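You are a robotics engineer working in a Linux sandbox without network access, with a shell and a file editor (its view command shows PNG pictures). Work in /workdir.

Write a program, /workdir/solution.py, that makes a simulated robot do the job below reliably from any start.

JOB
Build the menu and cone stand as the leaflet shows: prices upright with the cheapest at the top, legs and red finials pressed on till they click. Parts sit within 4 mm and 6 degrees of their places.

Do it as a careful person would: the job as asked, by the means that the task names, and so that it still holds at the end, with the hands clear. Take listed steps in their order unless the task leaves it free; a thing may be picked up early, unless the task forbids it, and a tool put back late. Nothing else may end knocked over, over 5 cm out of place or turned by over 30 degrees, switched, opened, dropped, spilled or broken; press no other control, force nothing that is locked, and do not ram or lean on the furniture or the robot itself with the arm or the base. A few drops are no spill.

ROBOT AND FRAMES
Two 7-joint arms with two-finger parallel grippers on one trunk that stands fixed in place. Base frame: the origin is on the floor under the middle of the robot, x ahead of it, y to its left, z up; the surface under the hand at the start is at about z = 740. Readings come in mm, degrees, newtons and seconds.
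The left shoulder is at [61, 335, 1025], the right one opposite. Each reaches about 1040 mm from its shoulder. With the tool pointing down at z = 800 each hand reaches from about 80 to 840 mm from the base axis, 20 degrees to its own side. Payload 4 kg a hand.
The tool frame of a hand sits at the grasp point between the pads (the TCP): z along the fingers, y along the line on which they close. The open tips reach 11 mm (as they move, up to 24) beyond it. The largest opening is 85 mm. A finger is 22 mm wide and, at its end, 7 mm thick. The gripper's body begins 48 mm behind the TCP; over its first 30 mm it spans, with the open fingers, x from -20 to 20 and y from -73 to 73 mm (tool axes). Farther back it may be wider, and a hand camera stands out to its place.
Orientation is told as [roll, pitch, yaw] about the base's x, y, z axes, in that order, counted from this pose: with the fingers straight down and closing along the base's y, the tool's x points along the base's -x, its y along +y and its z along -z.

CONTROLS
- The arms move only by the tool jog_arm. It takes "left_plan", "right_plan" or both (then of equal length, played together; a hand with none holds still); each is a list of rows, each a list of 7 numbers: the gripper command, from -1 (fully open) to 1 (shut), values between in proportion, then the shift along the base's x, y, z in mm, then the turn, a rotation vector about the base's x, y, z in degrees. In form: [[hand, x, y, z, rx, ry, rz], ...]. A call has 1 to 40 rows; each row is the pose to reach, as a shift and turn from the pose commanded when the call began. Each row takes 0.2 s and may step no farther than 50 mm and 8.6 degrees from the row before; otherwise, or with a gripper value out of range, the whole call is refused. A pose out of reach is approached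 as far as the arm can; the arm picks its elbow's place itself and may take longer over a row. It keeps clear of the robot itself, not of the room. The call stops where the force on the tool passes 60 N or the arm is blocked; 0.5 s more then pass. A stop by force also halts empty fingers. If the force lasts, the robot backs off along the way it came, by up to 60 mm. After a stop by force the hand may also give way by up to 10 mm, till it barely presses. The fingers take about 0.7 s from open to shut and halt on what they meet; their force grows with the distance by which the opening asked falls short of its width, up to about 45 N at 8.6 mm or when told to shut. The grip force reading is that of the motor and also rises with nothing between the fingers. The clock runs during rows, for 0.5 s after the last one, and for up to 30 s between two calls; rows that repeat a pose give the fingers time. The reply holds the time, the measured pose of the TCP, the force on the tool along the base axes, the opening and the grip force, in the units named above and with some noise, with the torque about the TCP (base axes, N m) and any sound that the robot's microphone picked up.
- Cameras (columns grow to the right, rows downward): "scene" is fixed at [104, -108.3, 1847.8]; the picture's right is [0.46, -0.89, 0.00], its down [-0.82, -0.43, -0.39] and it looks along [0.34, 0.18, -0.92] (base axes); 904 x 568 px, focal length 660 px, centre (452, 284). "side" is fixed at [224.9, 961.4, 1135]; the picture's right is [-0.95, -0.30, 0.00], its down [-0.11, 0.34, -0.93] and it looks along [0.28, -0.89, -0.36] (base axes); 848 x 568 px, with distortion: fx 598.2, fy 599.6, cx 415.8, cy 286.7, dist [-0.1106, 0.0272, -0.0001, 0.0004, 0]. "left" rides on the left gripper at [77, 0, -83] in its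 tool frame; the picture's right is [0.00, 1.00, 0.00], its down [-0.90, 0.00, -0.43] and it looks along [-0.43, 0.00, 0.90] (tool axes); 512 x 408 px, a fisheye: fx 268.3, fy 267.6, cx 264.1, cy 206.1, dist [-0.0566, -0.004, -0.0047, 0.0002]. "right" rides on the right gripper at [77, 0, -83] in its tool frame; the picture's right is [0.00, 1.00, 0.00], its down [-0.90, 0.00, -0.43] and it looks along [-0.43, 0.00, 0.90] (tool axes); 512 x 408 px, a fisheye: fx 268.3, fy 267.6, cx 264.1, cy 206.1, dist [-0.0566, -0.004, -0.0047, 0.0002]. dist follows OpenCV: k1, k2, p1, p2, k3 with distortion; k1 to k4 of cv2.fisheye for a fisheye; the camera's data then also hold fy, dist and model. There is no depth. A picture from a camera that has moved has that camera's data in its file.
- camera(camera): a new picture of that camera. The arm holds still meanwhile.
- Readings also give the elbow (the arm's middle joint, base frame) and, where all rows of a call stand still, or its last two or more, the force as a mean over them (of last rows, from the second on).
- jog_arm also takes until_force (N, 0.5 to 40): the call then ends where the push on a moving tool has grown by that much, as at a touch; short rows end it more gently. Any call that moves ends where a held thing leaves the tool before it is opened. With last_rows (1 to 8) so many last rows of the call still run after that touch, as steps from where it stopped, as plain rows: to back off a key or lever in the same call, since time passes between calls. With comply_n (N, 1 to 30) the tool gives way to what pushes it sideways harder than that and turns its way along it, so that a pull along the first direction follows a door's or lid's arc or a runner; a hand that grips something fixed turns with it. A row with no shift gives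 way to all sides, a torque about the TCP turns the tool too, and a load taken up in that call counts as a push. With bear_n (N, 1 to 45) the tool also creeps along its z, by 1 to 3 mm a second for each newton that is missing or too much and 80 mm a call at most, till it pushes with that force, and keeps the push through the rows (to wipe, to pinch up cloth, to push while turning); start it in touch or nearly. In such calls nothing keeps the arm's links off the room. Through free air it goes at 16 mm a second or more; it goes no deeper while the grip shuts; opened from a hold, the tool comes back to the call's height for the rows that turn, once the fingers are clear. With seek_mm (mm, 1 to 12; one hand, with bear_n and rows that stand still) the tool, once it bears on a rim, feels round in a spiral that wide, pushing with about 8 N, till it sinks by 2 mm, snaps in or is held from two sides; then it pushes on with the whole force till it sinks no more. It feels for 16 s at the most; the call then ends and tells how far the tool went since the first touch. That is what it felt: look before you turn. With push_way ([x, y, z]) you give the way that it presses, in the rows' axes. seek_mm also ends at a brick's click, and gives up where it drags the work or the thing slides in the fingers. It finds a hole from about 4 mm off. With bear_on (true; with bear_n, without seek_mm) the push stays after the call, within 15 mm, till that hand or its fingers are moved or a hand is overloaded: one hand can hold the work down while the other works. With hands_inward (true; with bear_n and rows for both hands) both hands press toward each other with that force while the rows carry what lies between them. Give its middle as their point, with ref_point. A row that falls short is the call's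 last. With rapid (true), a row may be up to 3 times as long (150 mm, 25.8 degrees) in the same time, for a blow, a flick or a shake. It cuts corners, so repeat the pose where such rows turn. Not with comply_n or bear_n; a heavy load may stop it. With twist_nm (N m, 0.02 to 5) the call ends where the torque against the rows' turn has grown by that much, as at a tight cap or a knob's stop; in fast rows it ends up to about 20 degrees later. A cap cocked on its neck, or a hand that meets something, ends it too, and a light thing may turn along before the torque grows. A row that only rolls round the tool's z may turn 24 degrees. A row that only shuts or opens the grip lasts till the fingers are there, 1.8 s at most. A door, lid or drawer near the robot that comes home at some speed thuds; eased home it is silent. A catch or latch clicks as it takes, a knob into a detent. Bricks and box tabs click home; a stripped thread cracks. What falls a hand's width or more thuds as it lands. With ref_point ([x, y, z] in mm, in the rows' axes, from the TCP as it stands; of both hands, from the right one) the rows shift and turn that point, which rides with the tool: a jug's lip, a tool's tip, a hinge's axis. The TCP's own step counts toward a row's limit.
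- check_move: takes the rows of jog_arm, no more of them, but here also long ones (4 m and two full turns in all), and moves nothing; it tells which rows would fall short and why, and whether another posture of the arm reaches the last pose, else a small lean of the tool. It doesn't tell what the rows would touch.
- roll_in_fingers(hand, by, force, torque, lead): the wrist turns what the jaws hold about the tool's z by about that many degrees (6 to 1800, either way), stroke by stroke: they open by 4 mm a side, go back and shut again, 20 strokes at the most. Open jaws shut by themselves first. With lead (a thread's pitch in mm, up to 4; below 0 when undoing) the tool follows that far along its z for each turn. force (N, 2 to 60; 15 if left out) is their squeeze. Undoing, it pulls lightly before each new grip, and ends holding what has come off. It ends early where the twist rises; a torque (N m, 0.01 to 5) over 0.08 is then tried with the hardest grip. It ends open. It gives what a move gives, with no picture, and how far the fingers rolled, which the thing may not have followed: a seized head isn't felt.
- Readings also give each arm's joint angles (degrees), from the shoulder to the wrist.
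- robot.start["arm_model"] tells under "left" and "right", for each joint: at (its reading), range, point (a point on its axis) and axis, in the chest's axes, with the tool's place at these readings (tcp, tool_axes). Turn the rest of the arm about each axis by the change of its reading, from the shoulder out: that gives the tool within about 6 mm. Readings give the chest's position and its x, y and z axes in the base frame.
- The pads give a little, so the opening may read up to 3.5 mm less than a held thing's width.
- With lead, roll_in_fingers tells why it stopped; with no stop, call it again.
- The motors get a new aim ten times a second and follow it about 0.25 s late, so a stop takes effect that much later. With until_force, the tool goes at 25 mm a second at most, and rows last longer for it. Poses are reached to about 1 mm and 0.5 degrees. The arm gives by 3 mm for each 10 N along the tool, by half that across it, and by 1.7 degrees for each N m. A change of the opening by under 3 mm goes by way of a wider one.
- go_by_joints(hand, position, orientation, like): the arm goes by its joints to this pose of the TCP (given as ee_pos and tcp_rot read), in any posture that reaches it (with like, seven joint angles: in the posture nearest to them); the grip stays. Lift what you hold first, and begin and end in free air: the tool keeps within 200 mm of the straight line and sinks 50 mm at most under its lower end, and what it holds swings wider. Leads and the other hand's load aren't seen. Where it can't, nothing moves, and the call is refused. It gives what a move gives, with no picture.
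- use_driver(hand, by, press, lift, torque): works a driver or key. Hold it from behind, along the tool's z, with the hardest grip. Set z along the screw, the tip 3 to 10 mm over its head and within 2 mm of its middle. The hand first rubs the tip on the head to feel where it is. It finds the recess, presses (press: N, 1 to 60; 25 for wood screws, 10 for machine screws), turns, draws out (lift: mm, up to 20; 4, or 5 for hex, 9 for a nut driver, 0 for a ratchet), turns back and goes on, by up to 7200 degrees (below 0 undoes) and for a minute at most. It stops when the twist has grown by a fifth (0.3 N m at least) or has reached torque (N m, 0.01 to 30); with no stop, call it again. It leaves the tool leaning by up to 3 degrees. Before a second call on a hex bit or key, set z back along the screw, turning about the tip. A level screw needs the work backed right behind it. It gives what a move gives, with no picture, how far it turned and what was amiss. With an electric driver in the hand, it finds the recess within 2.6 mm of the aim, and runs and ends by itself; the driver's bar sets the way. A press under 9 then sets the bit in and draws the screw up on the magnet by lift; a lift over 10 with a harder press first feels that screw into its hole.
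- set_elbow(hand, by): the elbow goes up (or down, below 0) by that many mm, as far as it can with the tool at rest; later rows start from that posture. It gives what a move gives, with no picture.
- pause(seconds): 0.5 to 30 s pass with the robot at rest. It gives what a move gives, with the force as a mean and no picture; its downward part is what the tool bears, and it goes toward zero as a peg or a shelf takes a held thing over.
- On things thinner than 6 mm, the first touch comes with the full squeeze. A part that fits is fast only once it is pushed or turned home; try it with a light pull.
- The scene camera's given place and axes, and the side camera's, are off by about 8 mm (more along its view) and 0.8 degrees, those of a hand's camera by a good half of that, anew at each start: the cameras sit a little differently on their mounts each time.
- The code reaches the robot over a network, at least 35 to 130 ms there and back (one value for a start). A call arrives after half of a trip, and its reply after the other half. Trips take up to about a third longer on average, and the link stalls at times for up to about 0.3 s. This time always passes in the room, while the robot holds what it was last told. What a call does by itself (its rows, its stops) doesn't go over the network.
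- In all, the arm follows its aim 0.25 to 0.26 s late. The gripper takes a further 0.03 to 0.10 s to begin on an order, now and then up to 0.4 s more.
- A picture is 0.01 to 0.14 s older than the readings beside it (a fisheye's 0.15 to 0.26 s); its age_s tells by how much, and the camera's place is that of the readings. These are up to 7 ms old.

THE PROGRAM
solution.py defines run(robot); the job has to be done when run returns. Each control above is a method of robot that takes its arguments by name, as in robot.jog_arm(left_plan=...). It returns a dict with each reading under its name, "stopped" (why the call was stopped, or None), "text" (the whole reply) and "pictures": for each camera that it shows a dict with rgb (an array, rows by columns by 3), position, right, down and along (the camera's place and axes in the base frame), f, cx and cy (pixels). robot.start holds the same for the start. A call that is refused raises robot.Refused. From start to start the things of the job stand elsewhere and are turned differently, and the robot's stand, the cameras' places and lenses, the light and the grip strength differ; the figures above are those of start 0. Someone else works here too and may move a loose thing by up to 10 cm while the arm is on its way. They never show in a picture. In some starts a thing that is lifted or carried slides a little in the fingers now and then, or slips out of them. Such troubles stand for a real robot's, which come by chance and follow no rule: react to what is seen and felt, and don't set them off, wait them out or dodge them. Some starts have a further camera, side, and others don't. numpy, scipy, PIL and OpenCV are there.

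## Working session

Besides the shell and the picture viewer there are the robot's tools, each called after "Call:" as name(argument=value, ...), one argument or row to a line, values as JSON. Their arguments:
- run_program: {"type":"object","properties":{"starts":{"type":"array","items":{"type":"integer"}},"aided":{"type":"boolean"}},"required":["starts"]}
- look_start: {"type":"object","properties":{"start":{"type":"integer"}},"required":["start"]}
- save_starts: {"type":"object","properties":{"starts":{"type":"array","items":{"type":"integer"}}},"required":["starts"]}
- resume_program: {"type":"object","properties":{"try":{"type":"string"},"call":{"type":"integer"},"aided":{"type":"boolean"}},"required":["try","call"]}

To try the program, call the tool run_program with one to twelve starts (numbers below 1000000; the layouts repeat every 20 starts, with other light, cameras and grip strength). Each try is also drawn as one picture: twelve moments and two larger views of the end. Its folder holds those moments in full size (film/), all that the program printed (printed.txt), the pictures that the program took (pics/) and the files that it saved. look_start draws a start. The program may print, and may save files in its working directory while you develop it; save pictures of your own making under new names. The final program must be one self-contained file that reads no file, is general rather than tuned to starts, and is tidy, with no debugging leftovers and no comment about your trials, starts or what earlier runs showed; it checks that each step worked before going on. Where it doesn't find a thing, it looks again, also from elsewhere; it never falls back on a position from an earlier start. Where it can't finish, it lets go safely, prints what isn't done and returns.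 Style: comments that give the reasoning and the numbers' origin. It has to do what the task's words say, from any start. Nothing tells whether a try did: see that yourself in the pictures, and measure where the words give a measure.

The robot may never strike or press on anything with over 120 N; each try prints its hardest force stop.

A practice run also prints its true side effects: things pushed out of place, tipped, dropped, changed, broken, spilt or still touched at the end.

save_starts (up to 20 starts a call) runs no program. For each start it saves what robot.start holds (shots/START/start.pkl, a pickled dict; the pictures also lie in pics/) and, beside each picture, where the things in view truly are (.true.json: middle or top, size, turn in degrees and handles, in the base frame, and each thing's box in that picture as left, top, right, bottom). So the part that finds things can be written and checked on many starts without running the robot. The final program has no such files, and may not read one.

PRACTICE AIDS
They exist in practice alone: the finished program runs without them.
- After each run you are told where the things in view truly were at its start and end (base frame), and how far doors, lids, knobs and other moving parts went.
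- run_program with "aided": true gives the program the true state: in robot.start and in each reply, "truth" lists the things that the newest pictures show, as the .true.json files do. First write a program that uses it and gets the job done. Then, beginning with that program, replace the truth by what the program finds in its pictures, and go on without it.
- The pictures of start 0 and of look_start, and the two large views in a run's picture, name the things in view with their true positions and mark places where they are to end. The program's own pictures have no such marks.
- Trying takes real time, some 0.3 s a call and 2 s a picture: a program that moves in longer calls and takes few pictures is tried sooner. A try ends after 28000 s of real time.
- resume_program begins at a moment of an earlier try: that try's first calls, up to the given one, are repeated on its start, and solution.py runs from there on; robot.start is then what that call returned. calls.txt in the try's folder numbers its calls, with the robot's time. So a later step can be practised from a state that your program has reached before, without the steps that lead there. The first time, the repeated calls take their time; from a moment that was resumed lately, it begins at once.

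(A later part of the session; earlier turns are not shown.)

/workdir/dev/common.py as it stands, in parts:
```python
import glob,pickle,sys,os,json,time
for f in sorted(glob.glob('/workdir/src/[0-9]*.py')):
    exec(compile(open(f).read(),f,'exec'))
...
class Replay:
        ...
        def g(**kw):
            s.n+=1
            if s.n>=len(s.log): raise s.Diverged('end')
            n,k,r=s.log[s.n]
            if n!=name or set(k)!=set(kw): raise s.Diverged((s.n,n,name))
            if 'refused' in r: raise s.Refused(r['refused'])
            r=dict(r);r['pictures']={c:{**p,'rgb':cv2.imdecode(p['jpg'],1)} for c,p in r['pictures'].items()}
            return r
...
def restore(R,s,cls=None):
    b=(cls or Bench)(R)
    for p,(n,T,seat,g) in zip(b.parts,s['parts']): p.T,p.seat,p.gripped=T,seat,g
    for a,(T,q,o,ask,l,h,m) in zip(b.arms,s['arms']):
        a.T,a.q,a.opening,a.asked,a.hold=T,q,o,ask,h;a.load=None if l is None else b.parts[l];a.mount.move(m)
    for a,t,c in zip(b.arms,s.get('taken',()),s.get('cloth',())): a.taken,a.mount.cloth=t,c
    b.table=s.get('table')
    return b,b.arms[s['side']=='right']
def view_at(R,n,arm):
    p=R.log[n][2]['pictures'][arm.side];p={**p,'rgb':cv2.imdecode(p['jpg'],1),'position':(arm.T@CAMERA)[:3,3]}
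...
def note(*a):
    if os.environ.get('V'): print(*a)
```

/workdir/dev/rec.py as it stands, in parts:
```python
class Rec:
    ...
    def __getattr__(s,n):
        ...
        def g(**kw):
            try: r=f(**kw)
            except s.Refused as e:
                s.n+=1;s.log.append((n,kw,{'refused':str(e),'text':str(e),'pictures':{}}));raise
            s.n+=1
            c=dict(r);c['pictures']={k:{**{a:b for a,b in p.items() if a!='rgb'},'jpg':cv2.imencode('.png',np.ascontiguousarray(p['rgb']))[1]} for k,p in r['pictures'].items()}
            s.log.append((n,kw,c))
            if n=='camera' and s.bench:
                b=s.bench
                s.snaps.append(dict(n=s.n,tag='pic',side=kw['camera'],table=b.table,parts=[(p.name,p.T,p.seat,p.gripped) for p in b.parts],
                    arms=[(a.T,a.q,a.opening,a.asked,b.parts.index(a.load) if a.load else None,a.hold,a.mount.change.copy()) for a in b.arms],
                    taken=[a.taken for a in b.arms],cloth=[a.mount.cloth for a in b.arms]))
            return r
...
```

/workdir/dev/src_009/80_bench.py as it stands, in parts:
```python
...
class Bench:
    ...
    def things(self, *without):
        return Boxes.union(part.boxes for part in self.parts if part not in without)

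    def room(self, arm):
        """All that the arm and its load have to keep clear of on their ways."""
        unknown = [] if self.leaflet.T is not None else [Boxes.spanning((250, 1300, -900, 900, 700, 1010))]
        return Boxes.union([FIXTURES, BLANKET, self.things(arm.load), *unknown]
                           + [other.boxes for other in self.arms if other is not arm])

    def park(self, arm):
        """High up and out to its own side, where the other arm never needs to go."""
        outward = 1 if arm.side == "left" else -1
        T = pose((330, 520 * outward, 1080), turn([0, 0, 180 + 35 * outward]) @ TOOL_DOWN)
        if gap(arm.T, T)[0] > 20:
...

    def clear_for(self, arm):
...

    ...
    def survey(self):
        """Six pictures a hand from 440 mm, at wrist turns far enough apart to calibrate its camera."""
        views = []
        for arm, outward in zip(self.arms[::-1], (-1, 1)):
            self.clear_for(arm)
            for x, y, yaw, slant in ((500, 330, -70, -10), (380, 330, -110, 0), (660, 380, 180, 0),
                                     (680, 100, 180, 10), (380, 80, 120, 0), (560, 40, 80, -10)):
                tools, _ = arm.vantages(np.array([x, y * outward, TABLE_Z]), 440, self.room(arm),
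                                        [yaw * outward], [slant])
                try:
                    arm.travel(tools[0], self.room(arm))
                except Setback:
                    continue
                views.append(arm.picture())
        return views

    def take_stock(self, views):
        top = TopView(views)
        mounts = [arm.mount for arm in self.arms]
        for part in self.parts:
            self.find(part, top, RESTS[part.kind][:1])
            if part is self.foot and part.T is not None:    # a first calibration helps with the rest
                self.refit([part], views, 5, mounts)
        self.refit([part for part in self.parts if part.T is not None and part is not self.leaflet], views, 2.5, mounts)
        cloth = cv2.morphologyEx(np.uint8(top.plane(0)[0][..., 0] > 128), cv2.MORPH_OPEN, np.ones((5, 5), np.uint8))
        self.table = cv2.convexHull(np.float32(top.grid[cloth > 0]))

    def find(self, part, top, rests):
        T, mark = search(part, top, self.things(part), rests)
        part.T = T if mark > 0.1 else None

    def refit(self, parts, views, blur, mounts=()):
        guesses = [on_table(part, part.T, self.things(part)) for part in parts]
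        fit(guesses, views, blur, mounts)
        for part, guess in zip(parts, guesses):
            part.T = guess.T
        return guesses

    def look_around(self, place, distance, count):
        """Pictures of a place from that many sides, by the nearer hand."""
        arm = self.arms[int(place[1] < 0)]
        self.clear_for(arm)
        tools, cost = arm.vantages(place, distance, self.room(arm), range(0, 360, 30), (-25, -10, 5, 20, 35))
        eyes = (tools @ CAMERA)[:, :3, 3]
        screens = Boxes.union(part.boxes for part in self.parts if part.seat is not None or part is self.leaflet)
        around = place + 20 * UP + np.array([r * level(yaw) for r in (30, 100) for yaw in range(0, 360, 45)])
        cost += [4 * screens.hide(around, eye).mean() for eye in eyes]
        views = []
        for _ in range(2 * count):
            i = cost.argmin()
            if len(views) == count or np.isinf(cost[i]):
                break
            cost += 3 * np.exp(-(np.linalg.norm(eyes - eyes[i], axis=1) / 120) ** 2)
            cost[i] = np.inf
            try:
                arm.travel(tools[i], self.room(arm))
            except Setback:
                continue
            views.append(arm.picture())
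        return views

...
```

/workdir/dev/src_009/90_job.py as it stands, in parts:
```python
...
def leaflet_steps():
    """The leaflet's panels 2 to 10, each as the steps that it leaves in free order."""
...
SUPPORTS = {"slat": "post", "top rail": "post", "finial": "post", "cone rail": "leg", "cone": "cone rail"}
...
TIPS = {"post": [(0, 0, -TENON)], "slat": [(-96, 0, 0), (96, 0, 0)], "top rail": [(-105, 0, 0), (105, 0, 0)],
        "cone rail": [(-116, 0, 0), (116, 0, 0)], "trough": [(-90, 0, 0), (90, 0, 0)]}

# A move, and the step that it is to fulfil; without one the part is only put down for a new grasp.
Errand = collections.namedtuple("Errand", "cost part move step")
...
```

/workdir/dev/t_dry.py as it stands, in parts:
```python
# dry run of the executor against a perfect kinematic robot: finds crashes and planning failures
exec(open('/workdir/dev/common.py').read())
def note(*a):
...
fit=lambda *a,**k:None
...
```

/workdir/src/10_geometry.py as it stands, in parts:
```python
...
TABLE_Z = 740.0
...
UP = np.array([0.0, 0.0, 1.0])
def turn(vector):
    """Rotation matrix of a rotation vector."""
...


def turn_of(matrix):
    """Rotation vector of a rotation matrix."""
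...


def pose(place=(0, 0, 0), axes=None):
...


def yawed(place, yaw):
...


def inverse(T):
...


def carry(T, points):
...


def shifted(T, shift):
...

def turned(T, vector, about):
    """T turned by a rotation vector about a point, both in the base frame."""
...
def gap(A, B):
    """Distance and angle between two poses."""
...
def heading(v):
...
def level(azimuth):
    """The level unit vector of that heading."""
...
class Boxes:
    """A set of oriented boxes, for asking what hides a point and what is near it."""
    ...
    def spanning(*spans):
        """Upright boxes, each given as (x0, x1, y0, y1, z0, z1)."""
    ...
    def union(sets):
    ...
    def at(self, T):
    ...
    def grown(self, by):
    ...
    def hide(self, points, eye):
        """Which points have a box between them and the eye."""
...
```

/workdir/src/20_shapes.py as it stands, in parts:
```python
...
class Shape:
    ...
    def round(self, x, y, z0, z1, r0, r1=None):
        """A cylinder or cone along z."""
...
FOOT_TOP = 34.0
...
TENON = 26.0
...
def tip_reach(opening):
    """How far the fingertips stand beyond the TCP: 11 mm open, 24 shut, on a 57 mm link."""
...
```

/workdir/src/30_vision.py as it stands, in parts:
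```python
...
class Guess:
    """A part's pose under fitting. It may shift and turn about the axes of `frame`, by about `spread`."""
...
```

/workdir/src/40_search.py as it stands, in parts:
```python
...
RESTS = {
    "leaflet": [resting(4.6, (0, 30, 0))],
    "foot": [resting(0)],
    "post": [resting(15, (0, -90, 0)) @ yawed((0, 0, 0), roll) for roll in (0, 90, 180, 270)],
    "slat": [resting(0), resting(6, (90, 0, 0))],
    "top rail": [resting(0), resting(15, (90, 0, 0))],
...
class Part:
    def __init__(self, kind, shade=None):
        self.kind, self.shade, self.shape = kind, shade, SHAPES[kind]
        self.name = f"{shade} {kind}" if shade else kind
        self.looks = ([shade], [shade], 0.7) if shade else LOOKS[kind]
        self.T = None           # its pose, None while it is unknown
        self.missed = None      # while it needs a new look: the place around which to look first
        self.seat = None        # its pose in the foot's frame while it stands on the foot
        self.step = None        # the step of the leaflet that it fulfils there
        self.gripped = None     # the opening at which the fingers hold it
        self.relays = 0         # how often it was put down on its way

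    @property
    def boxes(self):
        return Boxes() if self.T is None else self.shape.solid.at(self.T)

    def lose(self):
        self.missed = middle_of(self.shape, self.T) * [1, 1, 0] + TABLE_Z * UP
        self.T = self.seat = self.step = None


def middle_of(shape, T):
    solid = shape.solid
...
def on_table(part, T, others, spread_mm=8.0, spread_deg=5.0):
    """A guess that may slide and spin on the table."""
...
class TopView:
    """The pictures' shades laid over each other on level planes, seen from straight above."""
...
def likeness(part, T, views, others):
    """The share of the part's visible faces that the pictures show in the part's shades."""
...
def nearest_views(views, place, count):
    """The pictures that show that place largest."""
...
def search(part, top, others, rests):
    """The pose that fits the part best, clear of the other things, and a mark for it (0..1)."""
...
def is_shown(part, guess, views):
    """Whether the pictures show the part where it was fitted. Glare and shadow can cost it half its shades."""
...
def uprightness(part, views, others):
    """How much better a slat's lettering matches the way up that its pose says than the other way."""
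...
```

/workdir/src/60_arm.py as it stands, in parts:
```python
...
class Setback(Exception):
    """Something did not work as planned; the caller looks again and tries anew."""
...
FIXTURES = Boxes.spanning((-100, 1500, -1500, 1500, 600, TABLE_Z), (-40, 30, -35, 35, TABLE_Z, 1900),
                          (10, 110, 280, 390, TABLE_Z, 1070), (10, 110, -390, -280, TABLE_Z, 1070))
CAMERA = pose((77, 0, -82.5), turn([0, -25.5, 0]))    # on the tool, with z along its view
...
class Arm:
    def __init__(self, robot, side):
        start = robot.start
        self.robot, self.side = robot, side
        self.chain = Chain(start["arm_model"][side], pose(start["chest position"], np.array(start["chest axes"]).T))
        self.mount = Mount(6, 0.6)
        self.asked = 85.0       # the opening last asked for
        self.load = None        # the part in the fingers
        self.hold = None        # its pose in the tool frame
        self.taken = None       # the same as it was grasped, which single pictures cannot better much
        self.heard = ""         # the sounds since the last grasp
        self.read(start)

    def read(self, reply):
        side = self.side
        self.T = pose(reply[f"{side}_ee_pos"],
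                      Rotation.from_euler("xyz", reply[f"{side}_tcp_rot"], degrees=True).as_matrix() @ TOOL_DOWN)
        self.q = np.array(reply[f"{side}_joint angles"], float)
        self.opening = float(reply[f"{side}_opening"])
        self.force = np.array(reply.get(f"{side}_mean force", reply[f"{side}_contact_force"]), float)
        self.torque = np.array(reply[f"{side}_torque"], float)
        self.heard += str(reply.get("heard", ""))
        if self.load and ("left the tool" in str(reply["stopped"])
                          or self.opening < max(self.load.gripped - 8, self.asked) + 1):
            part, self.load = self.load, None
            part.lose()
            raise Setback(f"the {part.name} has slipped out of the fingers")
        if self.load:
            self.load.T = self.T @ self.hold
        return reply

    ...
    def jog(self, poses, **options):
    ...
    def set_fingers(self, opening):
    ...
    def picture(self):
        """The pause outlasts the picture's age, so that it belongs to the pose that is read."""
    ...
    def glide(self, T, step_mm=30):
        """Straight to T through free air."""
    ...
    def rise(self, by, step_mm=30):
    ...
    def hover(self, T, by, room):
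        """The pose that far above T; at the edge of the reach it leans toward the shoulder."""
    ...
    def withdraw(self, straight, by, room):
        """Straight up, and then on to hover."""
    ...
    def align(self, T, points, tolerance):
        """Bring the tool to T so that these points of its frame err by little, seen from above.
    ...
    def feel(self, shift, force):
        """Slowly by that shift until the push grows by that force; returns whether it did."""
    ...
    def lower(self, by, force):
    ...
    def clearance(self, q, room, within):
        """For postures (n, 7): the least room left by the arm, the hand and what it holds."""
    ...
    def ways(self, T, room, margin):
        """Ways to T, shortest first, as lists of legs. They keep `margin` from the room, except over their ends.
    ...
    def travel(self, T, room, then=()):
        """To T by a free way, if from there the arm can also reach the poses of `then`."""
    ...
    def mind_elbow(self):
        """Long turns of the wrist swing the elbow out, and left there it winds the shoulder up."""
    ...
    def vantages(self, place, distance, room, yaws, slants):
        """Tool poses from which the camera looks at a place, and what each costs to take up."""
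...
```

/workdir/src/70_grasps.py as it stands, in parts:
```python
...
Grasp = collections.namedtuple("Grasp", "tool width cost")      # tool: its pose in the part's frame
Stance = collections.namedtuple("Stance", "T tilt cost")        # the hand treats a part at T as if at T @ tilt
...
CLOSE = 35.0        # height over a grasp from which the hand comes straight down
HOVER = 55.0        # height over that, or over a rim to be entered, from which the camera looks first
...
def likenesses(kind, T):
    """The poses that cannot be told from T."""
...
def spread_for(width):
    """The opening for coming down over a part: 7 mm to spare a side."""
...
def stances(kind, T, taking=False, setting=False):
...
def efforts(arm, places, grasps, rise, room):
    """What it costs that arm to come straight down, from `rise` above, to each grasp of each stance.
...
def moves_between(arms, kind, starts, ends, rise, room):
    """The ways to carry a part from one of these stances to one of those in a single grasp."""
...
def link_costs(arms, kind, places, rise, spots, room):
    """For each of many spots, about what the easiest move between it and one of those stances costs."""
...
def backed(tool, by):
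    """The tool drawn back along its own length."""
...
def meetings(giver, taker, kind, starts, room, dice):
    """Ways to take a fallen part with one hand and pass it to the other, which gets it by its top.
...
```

```bash
cd /workdir; python3 - <<'E'
def sub(f,a,b,n=1):
    p='/workdir/src/'+f;s=open(p).read();assert s.count(a)>=1,(f,a);assert n==0 or s.count(a)==n,(f,a,s.count(a));open(p,'w').write(s.replace(a,b))
p='/workdir/src/80_bench.py';s=open(p).read()
i=s.index('    def look_around(')
s=s[:i]+'''    def look_around(self, place, distance, count, slants):
        """Pictures of a place from that many sides, by the nearer hand."""
        arm = self.arms[int(place[1] < 0)]
        self.clear_for(arm)
        arm.asked = 85
        tools, cost = arm.vantages(place, distance, self.room(arm), range(0, 360, 30), slants)
        eyes = (tools @ CAMERA)[:, :3, 3]
        screens = Boxes.union([self.stand, self.leaflet.boxes])
        around = place + 20 * UP + np.array([r * level(yaw) for r in (30, 100) for yaw in range(0, 360, 45)])
        cost += [4 * screens.hide(around, eye).mean() for eye in eyes]
        views = []
        for _ in range(2 * count):
            i = cost.argmin()
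            if len(views) == count or np.isinf(cost[i]):
                break
            cost += 3 * np.exp(-(np.linalg.norm(eyes - eyes[i], axis=1) / 120) ** 2)
            cost[i] = np.inf
            try:
                arm.travel(tools[i], self.room(arm))
            except Setback:
                continue
            views.append(arm.picture())
        return views

    def locate(self, part, top, seats=()):
        alike = Boxes.union(other.boxes.grown(5) for other in self.parts
                            if other is not part and set(other.looks[0]) & set(part.looks[0]))
        return locate(part, top, self.things(part), alike, seats)

    def review(self, part, views, seats):
        """Find the part in these pictures, and with it those that its fall may have disturbed."""
        top = TopView(views, self.stand)
        disturbed = {}
        for other in self.parts[2:]:
            if other is not part and other.T is not None and other.seat is None:
                near = nearest_views(views, middle_of(other.shape, other.T), 2)
                guess = on_table(other, other.T, self.things(other, part))
                fit([guess], near, 3)
                if guess.count > 40 and not is_shown(other, guess, near):
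                    disturbed[other] = other.T
                    other.lose()
        part.T = self.locate(part, top, seats)
        for other, before in disturbed.items():
            other.T = self.locate(other, top)
            note("disturbed", other.name, middle_of(other.shape, before), None if other.T is None else middle_of(other.shape, other.T))  # dev
            if other.T is None:
                other.T = before        # till a closer look it is safer kept clear of
            elif np.linalg.norm(middle_of(other.shape, other.T) - middle_of(other.shape, before)) < 3:
                other.T, other.missed = before, None
            else:
                other.missed = middle_of(other.shape, other.T)

    def look_for(self, part, seats=()):
        """Around where the part went missing, else over the whole table; then from close by, for how it lies."""
        part.T = None
        for near in (True, False) if part.missed is not None else (False,):
            views = self.look_around(part.missed, 330, 3, (-25, -10, 5, 20, 35)) if near else self.survey()
            self.review(part, views, seats)
            if part.T is not None:
                views += self.look_around(middle_of(part.shape, part.T), 230, 4, (-40, -25, 25, 40))
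                self.review(part, views, seats)
            note("look for", part.name, near, None if part.T is None else (middle_of(part.shape, part.T), part.T[2, :3]))  # dev
            if part.T is not None:
                self.find_top(part, views)
                part.missed = None
                return
        part.missed = None
        raise Setback(f"the {part.name} is nowhere to be seen")

    def find_top(self, part, views):
        """Edges don't tell which way up a slat or a finial is; the lettering and the hole do."""
        middle = middle_of(part.shape, part.T)
        if part.kind == "slat":
            match = uprightness(part, views, self.things(part))
            note("text", round(match, 2))  # dev
            # A standing slat is most likely still upright, so it takes a clear reading to say otherwise.
            if match * np.sign(part.T[2, 2] + 0.5) < -0.1 * abs(part.T[2, 2]):
                part.T = turned(part.T, 180 * part.T[:3, 1], middle)

    def look_for_foot(self):
        """It has been moved with all that stands on it, though hardly turned right round."""
        before = self.foot.T
        self.foot.lose()
        self.place_stand()
        try:
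            self.look_for(self.foot)
        finally:
            if self.foot.T is None:
                self.foot.T = before
            elif before is not None and self.foot.T[:3, 0] @ before[:3, 0] < 0:
                self.foot.T = self.foot.T @ yawed((0, 0, 0), 180)
            self.place_stand()

    def place_stand(self):
        for part in self.parts:
            if part.seat is not None:
                part.T = None if self.foot.T is None else self.foot.T @ part.seat

    def confirm(self, part, view):
        """Fit a loose part to a close picture; if that doesn't show it there, it has been moved."""
        for blur in (3, 8):
            guess = on_table(part, part.T, self.things(part))
            fit([guess], [view], blur)
            if is_shown(part, guess, [view]):
                part.T = guess.T
                return
        note("unsure", guess.change, guess.firmness, guess.support)  # dev
        part.lose()
        raise Setback(f"the {part.name} is not where it was")

    # -- close measuring --------------------------------------------------

    def measure_hold(self, arm, view, pushed=False):
        """Flat pads centre and square a part; along them it can slide, and it can swing about them.

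        One picture tells a part's distance only to about 10 mm. So the part is taken to be
        where it was grasped unless the picture rules that out and shows it well elsewhere:
        lower down, or after a push also higher up.
        """
        part = arm.load
        pads = arm.T @ pose((0, 0, tip_reach(arm.opening) - 8))
        before = arm.T @ arm.taken
        guess = Guess(part.shape, before, pads, [0.7, 0.6, 0.4, 0.3, 0.5, 0.4])
        fit([guess], [view], 3)
        if guess.firmness < 0.36:
            note("hold unsure", round(guess.firmness, 2), round(guess.support, 2))  # dev
            bar = max(0.38, 2.2 * guess.firmness * guess.support)
            down = -arm.T[2, :3] * [1, 0, 1]
            for drop, swing in itertools.product((3, 8, 13, -4, -10) if pushed else (3, 8, 13), (-8, 0, 8)):
                other = Guess(part.shape, pads @ pose(drop * down, turn(swing * Y)) @ inverse(pads) @ before,
                              pads, [2.5, 0.6, 2.5, 0.3, 3, 0.4])
                fit([other], [view], 5)
                sunk = (middle_of(part.shape, other.T) - middle_of(part.shape, before)) @ arm.T[:3, 2]
                if other.firmness * other.support > bar and (pushed or sunk > 2):
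                    guess, bar = other, other.firmness * other.support
                    arm.taken, arm.slid = inverse(arm.T) @ guess.T, True
            note("slid", inverse(pads) @ guess.T @ inverse(before) @ pads[:, 3], round(gap(guess.T, before)[1]), round(guess.firmness, 2), round(guess.support, 2))  # dev
        arm.hold = inverse(arm.T) @ guess.T
        part.T = guess.T
        view.hand = Boxes.union([view.hand, part.boxes.grown(0.5)])

    def measure_stand(self, arm, views, parts):
        """Find the foot anew, and on it these parts, which have a little play in their seats."""
        foot = on_table(self.foot, self.foot.T, self.things(self.foot, arm.load), 1.5, 0.5)
        fit([foot], views, 3)
        if foot.count > 40 and foot.firmness < 0.2 and foot.support < 0.33:
            self.foot.missed = self.foot.T[:3, 3]
            raise Setback("the foot is not where it was")
        self.foot.T = foot.T
        self.place_stand()
        guesses = [Guess(part.shape, part.T, part.T, [0.7, 0.7, 0.4, 0.4, 0.4, 1.5], self.things(part, arm.load))
                   for part in parts]
        if guesses:
            fit(guesses, views, 3)
        for part, guess in zip(parts, guesses):
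            part.T = guess.T
        return [foot] + guesses  # dev

    def check_seated(self, part, view):
        """Seen from above in its seat, a part may show its edges well or its shades, but seldom both."""
        guess = Guess(part.shape, part.T, part.T, [1.5, 1.5, 1.5, 1, 1, 1], self.things(part))
        fit([guess], [view], 4)
        alike = likeness(part, guess.T, [view], guess.others)
        note("check", guess.change, round(guess.firmness, 2), round(guess.support, 2), round(alike, 2))  # dev
        if not (guess.sure and alike > 0.12 or guess.support > 0.28 and alike > 0.5):
            part.lose()
            raise Setback(f"the {part.name} is not seen in its seat")
'''
open(p,'w').write(s)
sub('80_bench.py','''    def room(self, arm):
        """All that the arm and its load have to keep clear of on their ways."""
        unknown = [] if self.leaflet.T is not None else [Boxes.spanning((250, 1300, -900, 900, 700, 1010))]
''','''    @property
    def stand(self):
        return Boxes.union(part.boxes for part in self.parts if part.seat is not None)

    def room(self, arm):
        """All that the arm and its load have to keep clear of on their ways."""
        # While the leaflet or the stand has yet to be found, it could be anywhere, up to 270 mm tall.
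        lost = self.leaflet.T is None or self.foot.T is None
        unknown = [Boxes.spanning((250, 1300, -900, 900, 700, 1010))] if lost else []
''')
sub('80_bench.py','''            self.clear_for(arm)
            for x, y, yaw, slant''','''            self.clear_for(arm)
            arm.asked = 85
            for x, y, yaw, slant''')
sub('80_bench.py','''            self.find(part, top, RESTS[part.kind][:1])
''','''            T, mark = search(part, top, self.things(part), RESTS[part.kind][:1])
            part.T = T if mark > 0.1 else None
''')
sub('80_bench.py','''    def find(self, part, top, rests):
        T, mark = search(part, top, self.things(part), rests)
        part.T = T if mark > 0.1 else None

''','')
sub('80_bench.py','''            part.T = guess.T
        return guesses

''','''            part.T = guess.T

''')
sub('60_arm.py','''        self.heard = ""   ''','''        self.slid = False       # whether it has slid since, which leaves its height in doubt
        self.heard = ""   ''')

p='/workdir/src/90_job.py';s=open(p).read()
i=s.index('# A move, and the step')
s=s[:i]+'''# The move that an errand begins with, and what follows: a step, a meeting with the other hand,
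# or neither, if the part is only put down for a new grasp.
Errand = collections.namedtuple("Errand", "cost part move step meeting", defaults=(None, None))


class Builder(Bench):
    # -- planning ---------------------------------------------------------

    def spots_for(self, part, rests, count):
        """Poses at which the part could lie on the cloth, 35 mm clear of its edge and of all else."""
        others = Boxes.union([FIXTURES.at(pose(-100 * UP)), self.things(part)])
        rests = itertools.cycle(shifted(rest, -middle_of(part.shape, rest) * [1, 1, 0]) for rest in rests)
        spots = []
        for (x, y, yaw), rest in zip(self.dice.uniform((280, -480, 0), (720, 480, 360), (30 * count, 3)), rests):
            T = yawed((x, y, TABLE_Z), yaw) @ rest
            skin = carry(T, part.shape.skin)
            if (len(spots) < count and others.clearance(np.c_[skin, np.zeros(len(skin))], 36).min() > 35
                    and min(cv2.pointPolygonTest(self.table, p, True) for p in skin[::3, :2].tolist()) > 35):
                spots.append(T)
        return spots

    def relays(self, part, step, room, rests):
        """First moves of the easiest pairs of moves, with a new grasp between them."""
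        end = self.foot.T @ step.seat
        spots = self.spots_for(part, rests, 150)
        if part.kind == "post":     # stood in its socket back to front, a post can be taken from above
            spots.append(end @ yawed((0, 0, 0), 180))
        if not spots:
            return []
        starts = stances(part.kind, part.T, taking=True)
        second = link_costs(self.arms, part.kind, stances(part.kind, end, setting=True), step.entry + 10, spots, room)
        i = (second + link_costs(self.arms, part.kind, starts, CLOSE, spots, room)).argmin()
        # Each further grasp is a chance for a mishap, so it has to be well worth it.
        return [Errand(move.cost + second[i] + 2 + 3 * part.relays, part, move)
                for move in moves_between(self.arms, part.kind, starts, stances(part.kind, spots[i]), CLOSE, room)
                if np.isfinite(second[i])]

    def rescues(self, part, step, room):
        """For a part that has fallen awkwardly: a change of hands, or a relay in another rest."""
        if part.kind in ("slat", "top rail") and part.T[2, 2] < 0.7:
            return [Errand(meeting.cost, part, meeting.move, meeting=meeting)
                    for pair in (self.arms, self.arms[::-1])
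                    for meeting in meetings(*pair, part.kind, stances(part.kind, part.T, taking=True), room, self.dice)]
        return self.relays(part, step, room, RESTS[part.kind])

    def choose(self, steps, whim):
        """The easiest errand toward one of these steps; with some whim, now and then another one."""
        pairs = [(part, step, Boxes.union([FIXTURES, self.things(part)])) for step in steps for part in self.parts
                 if part.name == step.name and part.step is None]
        errands = [Errand(move.cost, part, move, step) for part, step, room in pairs for move in moves_between(
            self.arms, part.kind, stances(part.kind, part.T, taking=True),
            stances(part.kind, self.foot.T @ step.seat, setting=True), step.entry + 10, room)]
        if all(errand.cost > 2.5 for errand in errands):
            errands += [errand for part, step, room in pairs
                        for errand in self.relays(part, step, room, RESTS[part.kind][:1])]
        errands = errands or [errand for pair in pairs for errand in self.rescues(*pair)]
        if not errands:
            raise Setback(f"no hand can bring the {steps[0].name} to its place")
        return min(errands, key=lambda errand: errand.cost + whim * self.dice.random())

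    # -- taking and putting down --------------------------------------------

    def grip(self, arm, part, grasp):
        # Card is held with about 20 N, all else with the whole force.
        arm.set_fingers(grasp.width - 8 if part.kind == "cone" else 0)
        if abs(arm.opening - grasp.width) > 5:
            return False
        # The pads have centred and squared the part; along them it lies where it was seen.
        seen, meant = inverse(arm.T) @ part.T, inverse(grasp.tool)
        swing = turn_of(seen[:3, :3] @ meant[:3, :3].T)[1]
        contact = carry(grasp.tool, (0, 0, 14))
        hold = turned(meant, swing * Y, 14 * Z)
        arm.hold = arm.taken = shifted(hold, (carry(seen, contact) - carry(hold, contact)) * [1, 0, 1])
        arm.load, arm.heard, arm.slid, arm.gripped, part.seat = part, "", False, arm.opening, None
        return True

    def take(self, part, move):
        arm, grasp = move.arm, move.grasp
        self.clear_for(arm)
        part.T = move.start.T
        arm.asked = spread_for(grasp.width)

        def tool_at(height):
            return shifted(part.T @ move.start.tilt @ grasp.tool, height * UP)

        arm.travel(arm.hover(tool_at(CLOSE), HOVER, self.room(arm)), self.room(arm), [tool_at(CLOSE), tool_at(0)])
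        self.confirm(part, arm.picture())
        arm.glide(tool_at(CLOSE))
        self.confirm(part, arm.picture())
        arm.align(tool_at(CLOSE - 5), [(0, 0, 20)], 1.2)
        if arm.lower(arm.T[2, 3] - tool_at(0)[2, 3], 6) or not self.grip(arm, part, grasp):
            part.lose()
            self.let_go(arm, CLOSE, spread_for(grasp.width))
            raise Setback(f"the fingers missed the {part.name}")
        arm.withdraw(CLOSE, HOVER, self.room(arm))
        self.measure_hold(arm, arm.picture())

    def let_go(self, arm, rise, opening=None):
        arm.load = None
        arm.set_fingers(opening or spread_for(arm.gripped))
        arm.withdraw(rise, HOVER, self.room(arm))

    def put_down(self, arm, end):
        """On the table, to be grasped anew."""
        part = arm.load
        T = end @ inverse(arm.hold)
        arm.travel(arm.hover(shifted(T, CLOSE * UP), HOVER, self.room(arm)), self.room(arm), [shifted(T, CLOSE * UP), T])
        self.measure_hold(arm, arm.picture())
        arm.glide(shifted(end, 25 * UP) @ inverse(arm.hold))
        arm.lower(25 if part.kind == "cone" else 36, 3)
        self.let_go(arm, CLOSE)
        part.T = end
        self.confirm(part, arm.picture())

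    def hand_over(self, giver, taker, grasp, T):
        part = giver.load
        giver.travel(T @ inverse(giver.hold), self.room(giver))
        self.measure_hold(giver, giver.picture())
        taker.asked = spread_for(grasp.width)
        T = part.T
        taker.travel(backed(T @ grasp.tool, CLOSE + HOVER), self.room(taker), [backed(T @ grasp.tool, CLOSE)])
        for distance in (CLOSE, CLOSE - 5):
            # The two arms disagree by a millimetre or two, and the part may have slid in the giver's fingers.
            view = taker.picture()
            guess = Guess(part.shape, T, T @ grasp.tool, [3, 3, 1, 1, 1, 2], giver.boxes)
            fit([guess], [view], 8)
            note("meet", guess.change, round(guess.firmness, 2), round(guess.support, 2))  # dev
            T = guess.T if is_shown(part, guess, [view]) else T
            taker.glide(backed(T @ grasp.tool, distance), 15)
        met = taker.feel((T @ grasp.tool)[:3, 3] - taker.T[:3, 3], 4)
        part.T = T
        got = not met and self.grip(taker, part, grasp)
        leaving = giver if got else taker
        leaving.load = None
        leaving.set_fingers(spread_for(giver.gripped if got else grasp.width))
        leaving.glide(backed(leaving.T, CLOSE + HOVER), 20)
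        self.park(leaving)
        if not got:
            raise Setback(f"the {taker.side} hand did not get the {part.name}")

    def free_hands(self):
        """Put down what a hand still holds, in its usual rest if the grasp allows that."""
        for arm in self.arms:
            part = arm.load
            for rests in (RESTS[part.kind][:1], RESTS[part.kind]) if part else ():
                # Lifted by 8 mm for the test, as the part may sit deeper in the fingers than was planned.
                spots = [Stance(shifted(like, 8 * UP), np.eye(4), gap(like, part.T)[0] / 200)
                         for spot in self.spots_for(part, rests, 100) for like in likenesses(part.kind, spot)]
                cost = efforts(arm, spots, [Grasp(inverse(arm.hold), arm.gripped, 0)], CLOSE,
                               Boxes.union([FIXTURES, self.things(part)]))[:, 0]
                if np.isfinite(cost).any():
                    self.clear_for(arm)
                    self.put_down(arm, shifted(spots[cost.argmin()].T, -8 * UP))
                    break
            if arm.load:
                raise Setback(f"there is no room to put the {part.name} down")
            if arm.opening < 5:     # shut on nothing after a slip
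                arm.set_fingers(40)

    # -- fitting parts in -----------------------------------------------------

    def supports(self, part, seat):
        found = [other for other in self.parts if other.kind == SUPPORTS.get(part.kind) and other.seat is not None]
        if part.kind == "finial":
            return sorted(found, key=lambda post: abs(post.seat[0, 3] - seat[0, 3]))[:1]
        return found

    def goal(self, seat, entry, supports):
        """The seat, moved as far as the supports stand off their own at the height of the entry."""
        T = self.foot.T @ seat
        if supports:
            tops = [(0, 0, seat[2, 3] + entry - part.seat[2, 3]) for part in supports]
            meant = np.array([carry(self.foot.T @ part.seat, top) for part, top in zip(supports, tops)])
            found = np.array([carry(part.T, top) for part, top in zip(supports, tops)])
            if len(supports) == 2:
                T = turned(T, (heading(found[1] - found[0]) - heading(meant[1] - meant[0])) * UP, T[:3, 3])
            T = shifted(T, (found - meant).mean(0) * [1, 1, 0])
        return T

    def fit_in(self, arm, end, entry):
        part = arm.load
        seat = inverse(self.foot.T) @ end.T
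        supports = self.supports(part, seat)
        tips = TIPS.get(part.kind, [(0, 0, 0)])
        clicks = part.kind in ("leg", "finial")

        def tool_at(height):
            return shifted(self.goal(seat, entry, supports), height * UP) @ end.tilt @ inverse(arm.hold)

        def height():
            return (carry(part.T, tips) - carry(self.foot.T @ seat, tips))[:, 2].mean()

        def home():
            # The trough creeps up in the fingers, which then meet the foot first; it drops the last few mm.
            return "snap" in arm.heard if clicks else height() < (9 if part.kind == "trough" else min(0.55 * entry, 10))

        arm.travel(arm.hover(tool_at(entry + 10), HOVER - 10, self.room(arm)), self.room(arm),
                   [tool_at(entry + 10), tool_at(0)])
        for attempt in range(3):
            views = []
            for over in (12, None):
                views.append(arm.picture())
                self.measure_hold(arm, views[-1], pushed=attempt > 0)
                guesses = self.measure_stand(arm, views, supports)
                if over:
                    arm.glide(tool_at(entry + over + 6 * arm.slid), 15)
            error = arm.align(tool_at(entry + 5 + 6 * arm.slid), carry(arm.hold, tips), 0.4)
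            if part.kind == "cone":     # pushed from below, a cone would jump out of the fingers
                arm.lower(height() - 1.5, 3)
            else:
                arm.lower(height() + 8 + 6 * arm.slid, 5)
            first = height()  # dev
            if not home() and part.kind not in ("cone", "trough"):
                arm.jog([arm.T] * 3, bear_n=20 if clicks else 10, seek_mm=3, push_way=[0, 0, -1])
                arm.lower(max(height(), 0) + 8, 6)
            if clicks and height() < entry / 2:
                arm.lower(30, 15)
            note("in", home(), f"al {error:.1f} h {first:.1f} {height():.1f}", arm.heard, "stand", [f"{g.firmness:.2f}" for g in guesses], guesses[0].change[[0, 1, 5]])  # dev
            if home():
                break
            arm.withdraw(entry + 12 - height(), HOVER - 10, self.room(arm))
        else:
            part.missed = middle_of(part.shape, part.T)
            raise Setback(f"the {part.name} does not go in")
        self.let_go(arm, min(entry + 10, 120))
        part.seat, part.T = seat, self.foot.T @ seat
        if not clicks:
            self.check_seated(part, arm.picture())

    # -- the whole job --------------------------------------------------------

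    def recover(self, part, steps):
        """Find a missing part. If it has dropped into an open seat that needs no press, its step is done."""
        self.look_for(part, [self.foot.T @ step.seat for step in steps])
        for step in steps if part.kind not in ("leg", "finial") else ():
            for like in likenesses(part.kind, self.foot.T @ step.seat):
                distance, angle = gap(part.T, like)
                if distance < 5 and angle < 9:
                    part.seat, part.step = inverse(self.foot.T) @ like, step

    def advance(self, steps, whim):
        if self.leaflet.T is None:
            self.look_for(self.leaflet)
        if self.foot.T is None or self.foot.missed is not None:
            self.look_for_foot()
        for part in self.parts:
            if part.name == steps[0].name and part.step is None and (part.T is None or part.missed is not None):
                return self.recover(part, steps)
        cost, part, move, step, meeting = self.choose(steps, whim)
        note("==", part.name, move.arm.side, round(cost, 1), "" if step else "MEET" if meeting else "RELAY", round(abs(move.arm.q[2])))  # dev
        self.take(part, move)
        if step:
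            self.fit_in(move.arm, move.end, step.entry)
            part.step = step
            return
        part.relays += 1
        if meeting:
            self.hand_over(move.arm, meeting.taker, meeting.grasp, meeting.T)
        elif move.end.T[2, 3] > TABLE_Z + FOOT_TOP - 1:
            self.fit_in(move.arm, move.end, TENON)
        else:
            self.put_down(move.arm, move.end.T)

    def complete(self, panel):
        """Work on a panel till it is done; give up after many setbacks with nothing gained."""
        setbacks = collections.Counter()
        while True:
            steps = [step for step in panel if all(part.step is not step for part in self.parts)]
            if not steps:
                return True
            if setbacks[len(steps)] > 7:
                return False
            try:
                self.free_hands()
                self.advance(steps, 0.7 * int(setbacks[len(steps)]))
                setbacks[len(steps)] += 0.25
            except Setback as trouble:
                setbacks[len(steps)] += 1
                note("SETBACK", trouble)  # dev

    def begin(self):
        for arm in self.arms:
            arm.rise(max(0, 1075 - arm.T[2, 3]))
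            arm.mind_elbow()
        self.take_stock(self.survey())

    def build(self):
        self.begin()
        panels = leaflet_steps()
        while panels and self.complete(panels[0]):
            panels.pop(0)
        self.free_hands()
        for arm in self.arms:
            self.park(arm)
        if panels:
            print("Not done:", ", ".join(panel[0].name for panel in panels))


def run(robot):
    Builder(robot).build()
'''
open(p,'w').write(s)
sub('60_arm.py','max(self.load.gripped - 8, self.asked)','max(self.gripped - 8, self.asked)')
sub('60_arm.py','''        self.hold = None    ''','''        self.gripped = None     # the opening at which they hold it
        self.hold = None    ''')
sub('40_search.py','''        self.gripped = None     # the opening at which the fingers hold it
''','')
E
sed -i 's/p.seat,p.gripped) for p in b.parts/p.seat,None) for p in b.parts/; s/taken=\[a.taken for a in b.arms\]/taken=[a.taken for a in b.arms],gripped=[a.gripped for a in b.arms]/' dev/rec.py
python3 - <<'E'
p='/workdir/dev/common.py';s=open(p).read()
s=s.replace("p.T,p.seat,p.gripped=T,seat,g","p.T,p.seat=T,seat").replace("    b.table=s.get('table')\n","    b.table=s.get('table')\n    for a,g in zip(b.arms,s.get('gripped',())): a.gripped=g\n")
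open(p,'w').write(s)
E
cat dev/t_dry.py | head -70
```

```text
# dry run of the executor against a perfect kinematic robot: finds crashes and planning failures
exec(open('/workdir/dev/common.py').read())
def note(*a):
    if a[0]=='SETBACK' or '-v' in sys.argv: print(*a,flush=True)
class Dry:
    class Refused(Exception): pass
    def __init__(s,b): s.b=b;s.rows=0
    def rep(s,**k):
        r={'stopped':None,**k}
        for a in s.b.arms:
            T=getattr(a,'_T',a.T);r.update({a.side+'_ee_pos':T[:3,3],a.side+'_tcp_rot':Rotation.from_matrix(T[:3,:3]@TOOL_DOWN).as_euler('xyz',degrees=True),a.side+'_joint angles':getattr(a,'_q',a.q),a.side+'_opening':getattr(a,'_o',85),a.side+'_contact_force':[0,0,0],a.side+'_torque':[0,0,0]})
        return r
    def jog_arm(s,**k):
        a=s.b.arms['right_plan' in k];rows=np.array(k[a.side+'_plan']);assert len(rows)<=40;s.rows+=len(rows)+2.5
        prev=a.T;q=a.q
        for r in rows:
            T=pose(a.T[:3,3]+r[1:4],turn(r[4:])@a.T[:3,:3]);d,g=gap(T,prev);assert d<50 and g<8.6,(d,g);prev=T
            q=a.chain.polish(q[None],T[None])[0][0]
        if 'until_force' in k and a.load and a.load.kind!='cone' and len(rows)>1: T=shifted(T,5*UP)
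        a._T=T;e=a.easiest(T);a._q=q if not np.isfinite(a.chain.strain(e)) or abs(e-q).max()>100 else a.chain.polish(e[None],T[None])[0][0]
        a._o=a.asked if a.asked>s.width else s.width
        return s.rep(heard='snap')
    def check_move(s,**k): return {}
    def set_elbow(s,**k): return s.rep()
    def pause(s,**k): return s.rep()
    width=0
class G: firmness=support=1;change=np.zeros(6);sure=True
Arm.picture=lambda s:None
Bench.confirm=lambda *a:None;Bench.measure_hold=lambda *a:G;Bench.measure_stand=lambda *a:[G];Bench.survey=lambda s:[];Bench.take_stock=lambda s,v:0
fit=lambda *a,**k:None
_take=Builder.take
def take(s,part,move): s.robot.width=move.grasp.width;_take(s,part,move)
Builder.take=take
for run in sys.argv[1:]:
    if run[0]=='-':continue
    b=stock(run);b.__class__=Builder;b.robot=Dry(b);t0=time.time()
    for a in b.arms:a.robot=b.robot
    b.build();print(run,[p.name for p in b.parts[2:] if p.step is None],'rows s',b.robot.rows*.2,round(time.time()-t0),flush=True)
```

```bash
cd /workdir; ls; ls src dev; wc -l src/*; cat dev/build.sh
```

```text
__pycache__
dev
pics
runs
shots
solution.py
src
start0
dev:
ba.py
ba2.py
build.sh
c1.pkl
c2.pkl
cache_005_start0.pkl
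cache_006_start1.pkl
cache_006_start13.pkl
cache_006_start19.pkl
cache_006_start7.pkl
cache_006_start8.pkl
cache_007_start12.pkl
cache_007_start15.pkl
cache_007_start16.pkl
cache_007_start2.pkl
cache_007_start3.pkl
cache_007_start4.pkl
cache_007_start6.pkl
cache_007_start9.pkl
calls.py
col.py
common.py
crop.py
dims.py
dump.py
holdpic.py
k0.py
lib0.py
m0r.npy
mont.py
pics.py
rec.py
rect.py
sc0.png
sc1.png
sc2.png
sc3.png
sc4.png
shade_data.pkl
snaps_008_start0.pkl
snaps_008_start3.pkl
src_009
t.png
t0.py
t1.py
t2.png
t2.py
t3.py
t_conf.py
t_conf2.py
t_dry.py
t_faces.py
t_hold.py
t_hold2.py
t_kin.py
t_moves.py
t_plan.py
t_rep.py
t_search.py
t_seat.py
t_short.py
t_size.py
t_slide.py
t_stock.py
t_text.py
x_job.py
x_survey.py

src:
10_geometry.py
20_shapes.py
30_vision.py
40_search.py
50_kinematics.py
60_arm.py
70_grasps.py
80_bench.py
90_job.py
   163 src/10_geometry.py
   210 src/20_shapes.py
   266 src/30_vision.py
   299 src/40_search.py
   138 src/50_kinematics.py
   252 src/60_arm.py
   223 src/70_grasps.py
   254 src/80_bench.py
   336 src/90_job.py
  2141 total
#!/bin/bash
# build.sh [extra files] : concatenates src + extras into solution.py
cd /workdir; cat src/[0-9]*.py "$@" > solution.py; python3 -m py_compile solution.py && wc -l solution.py
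```

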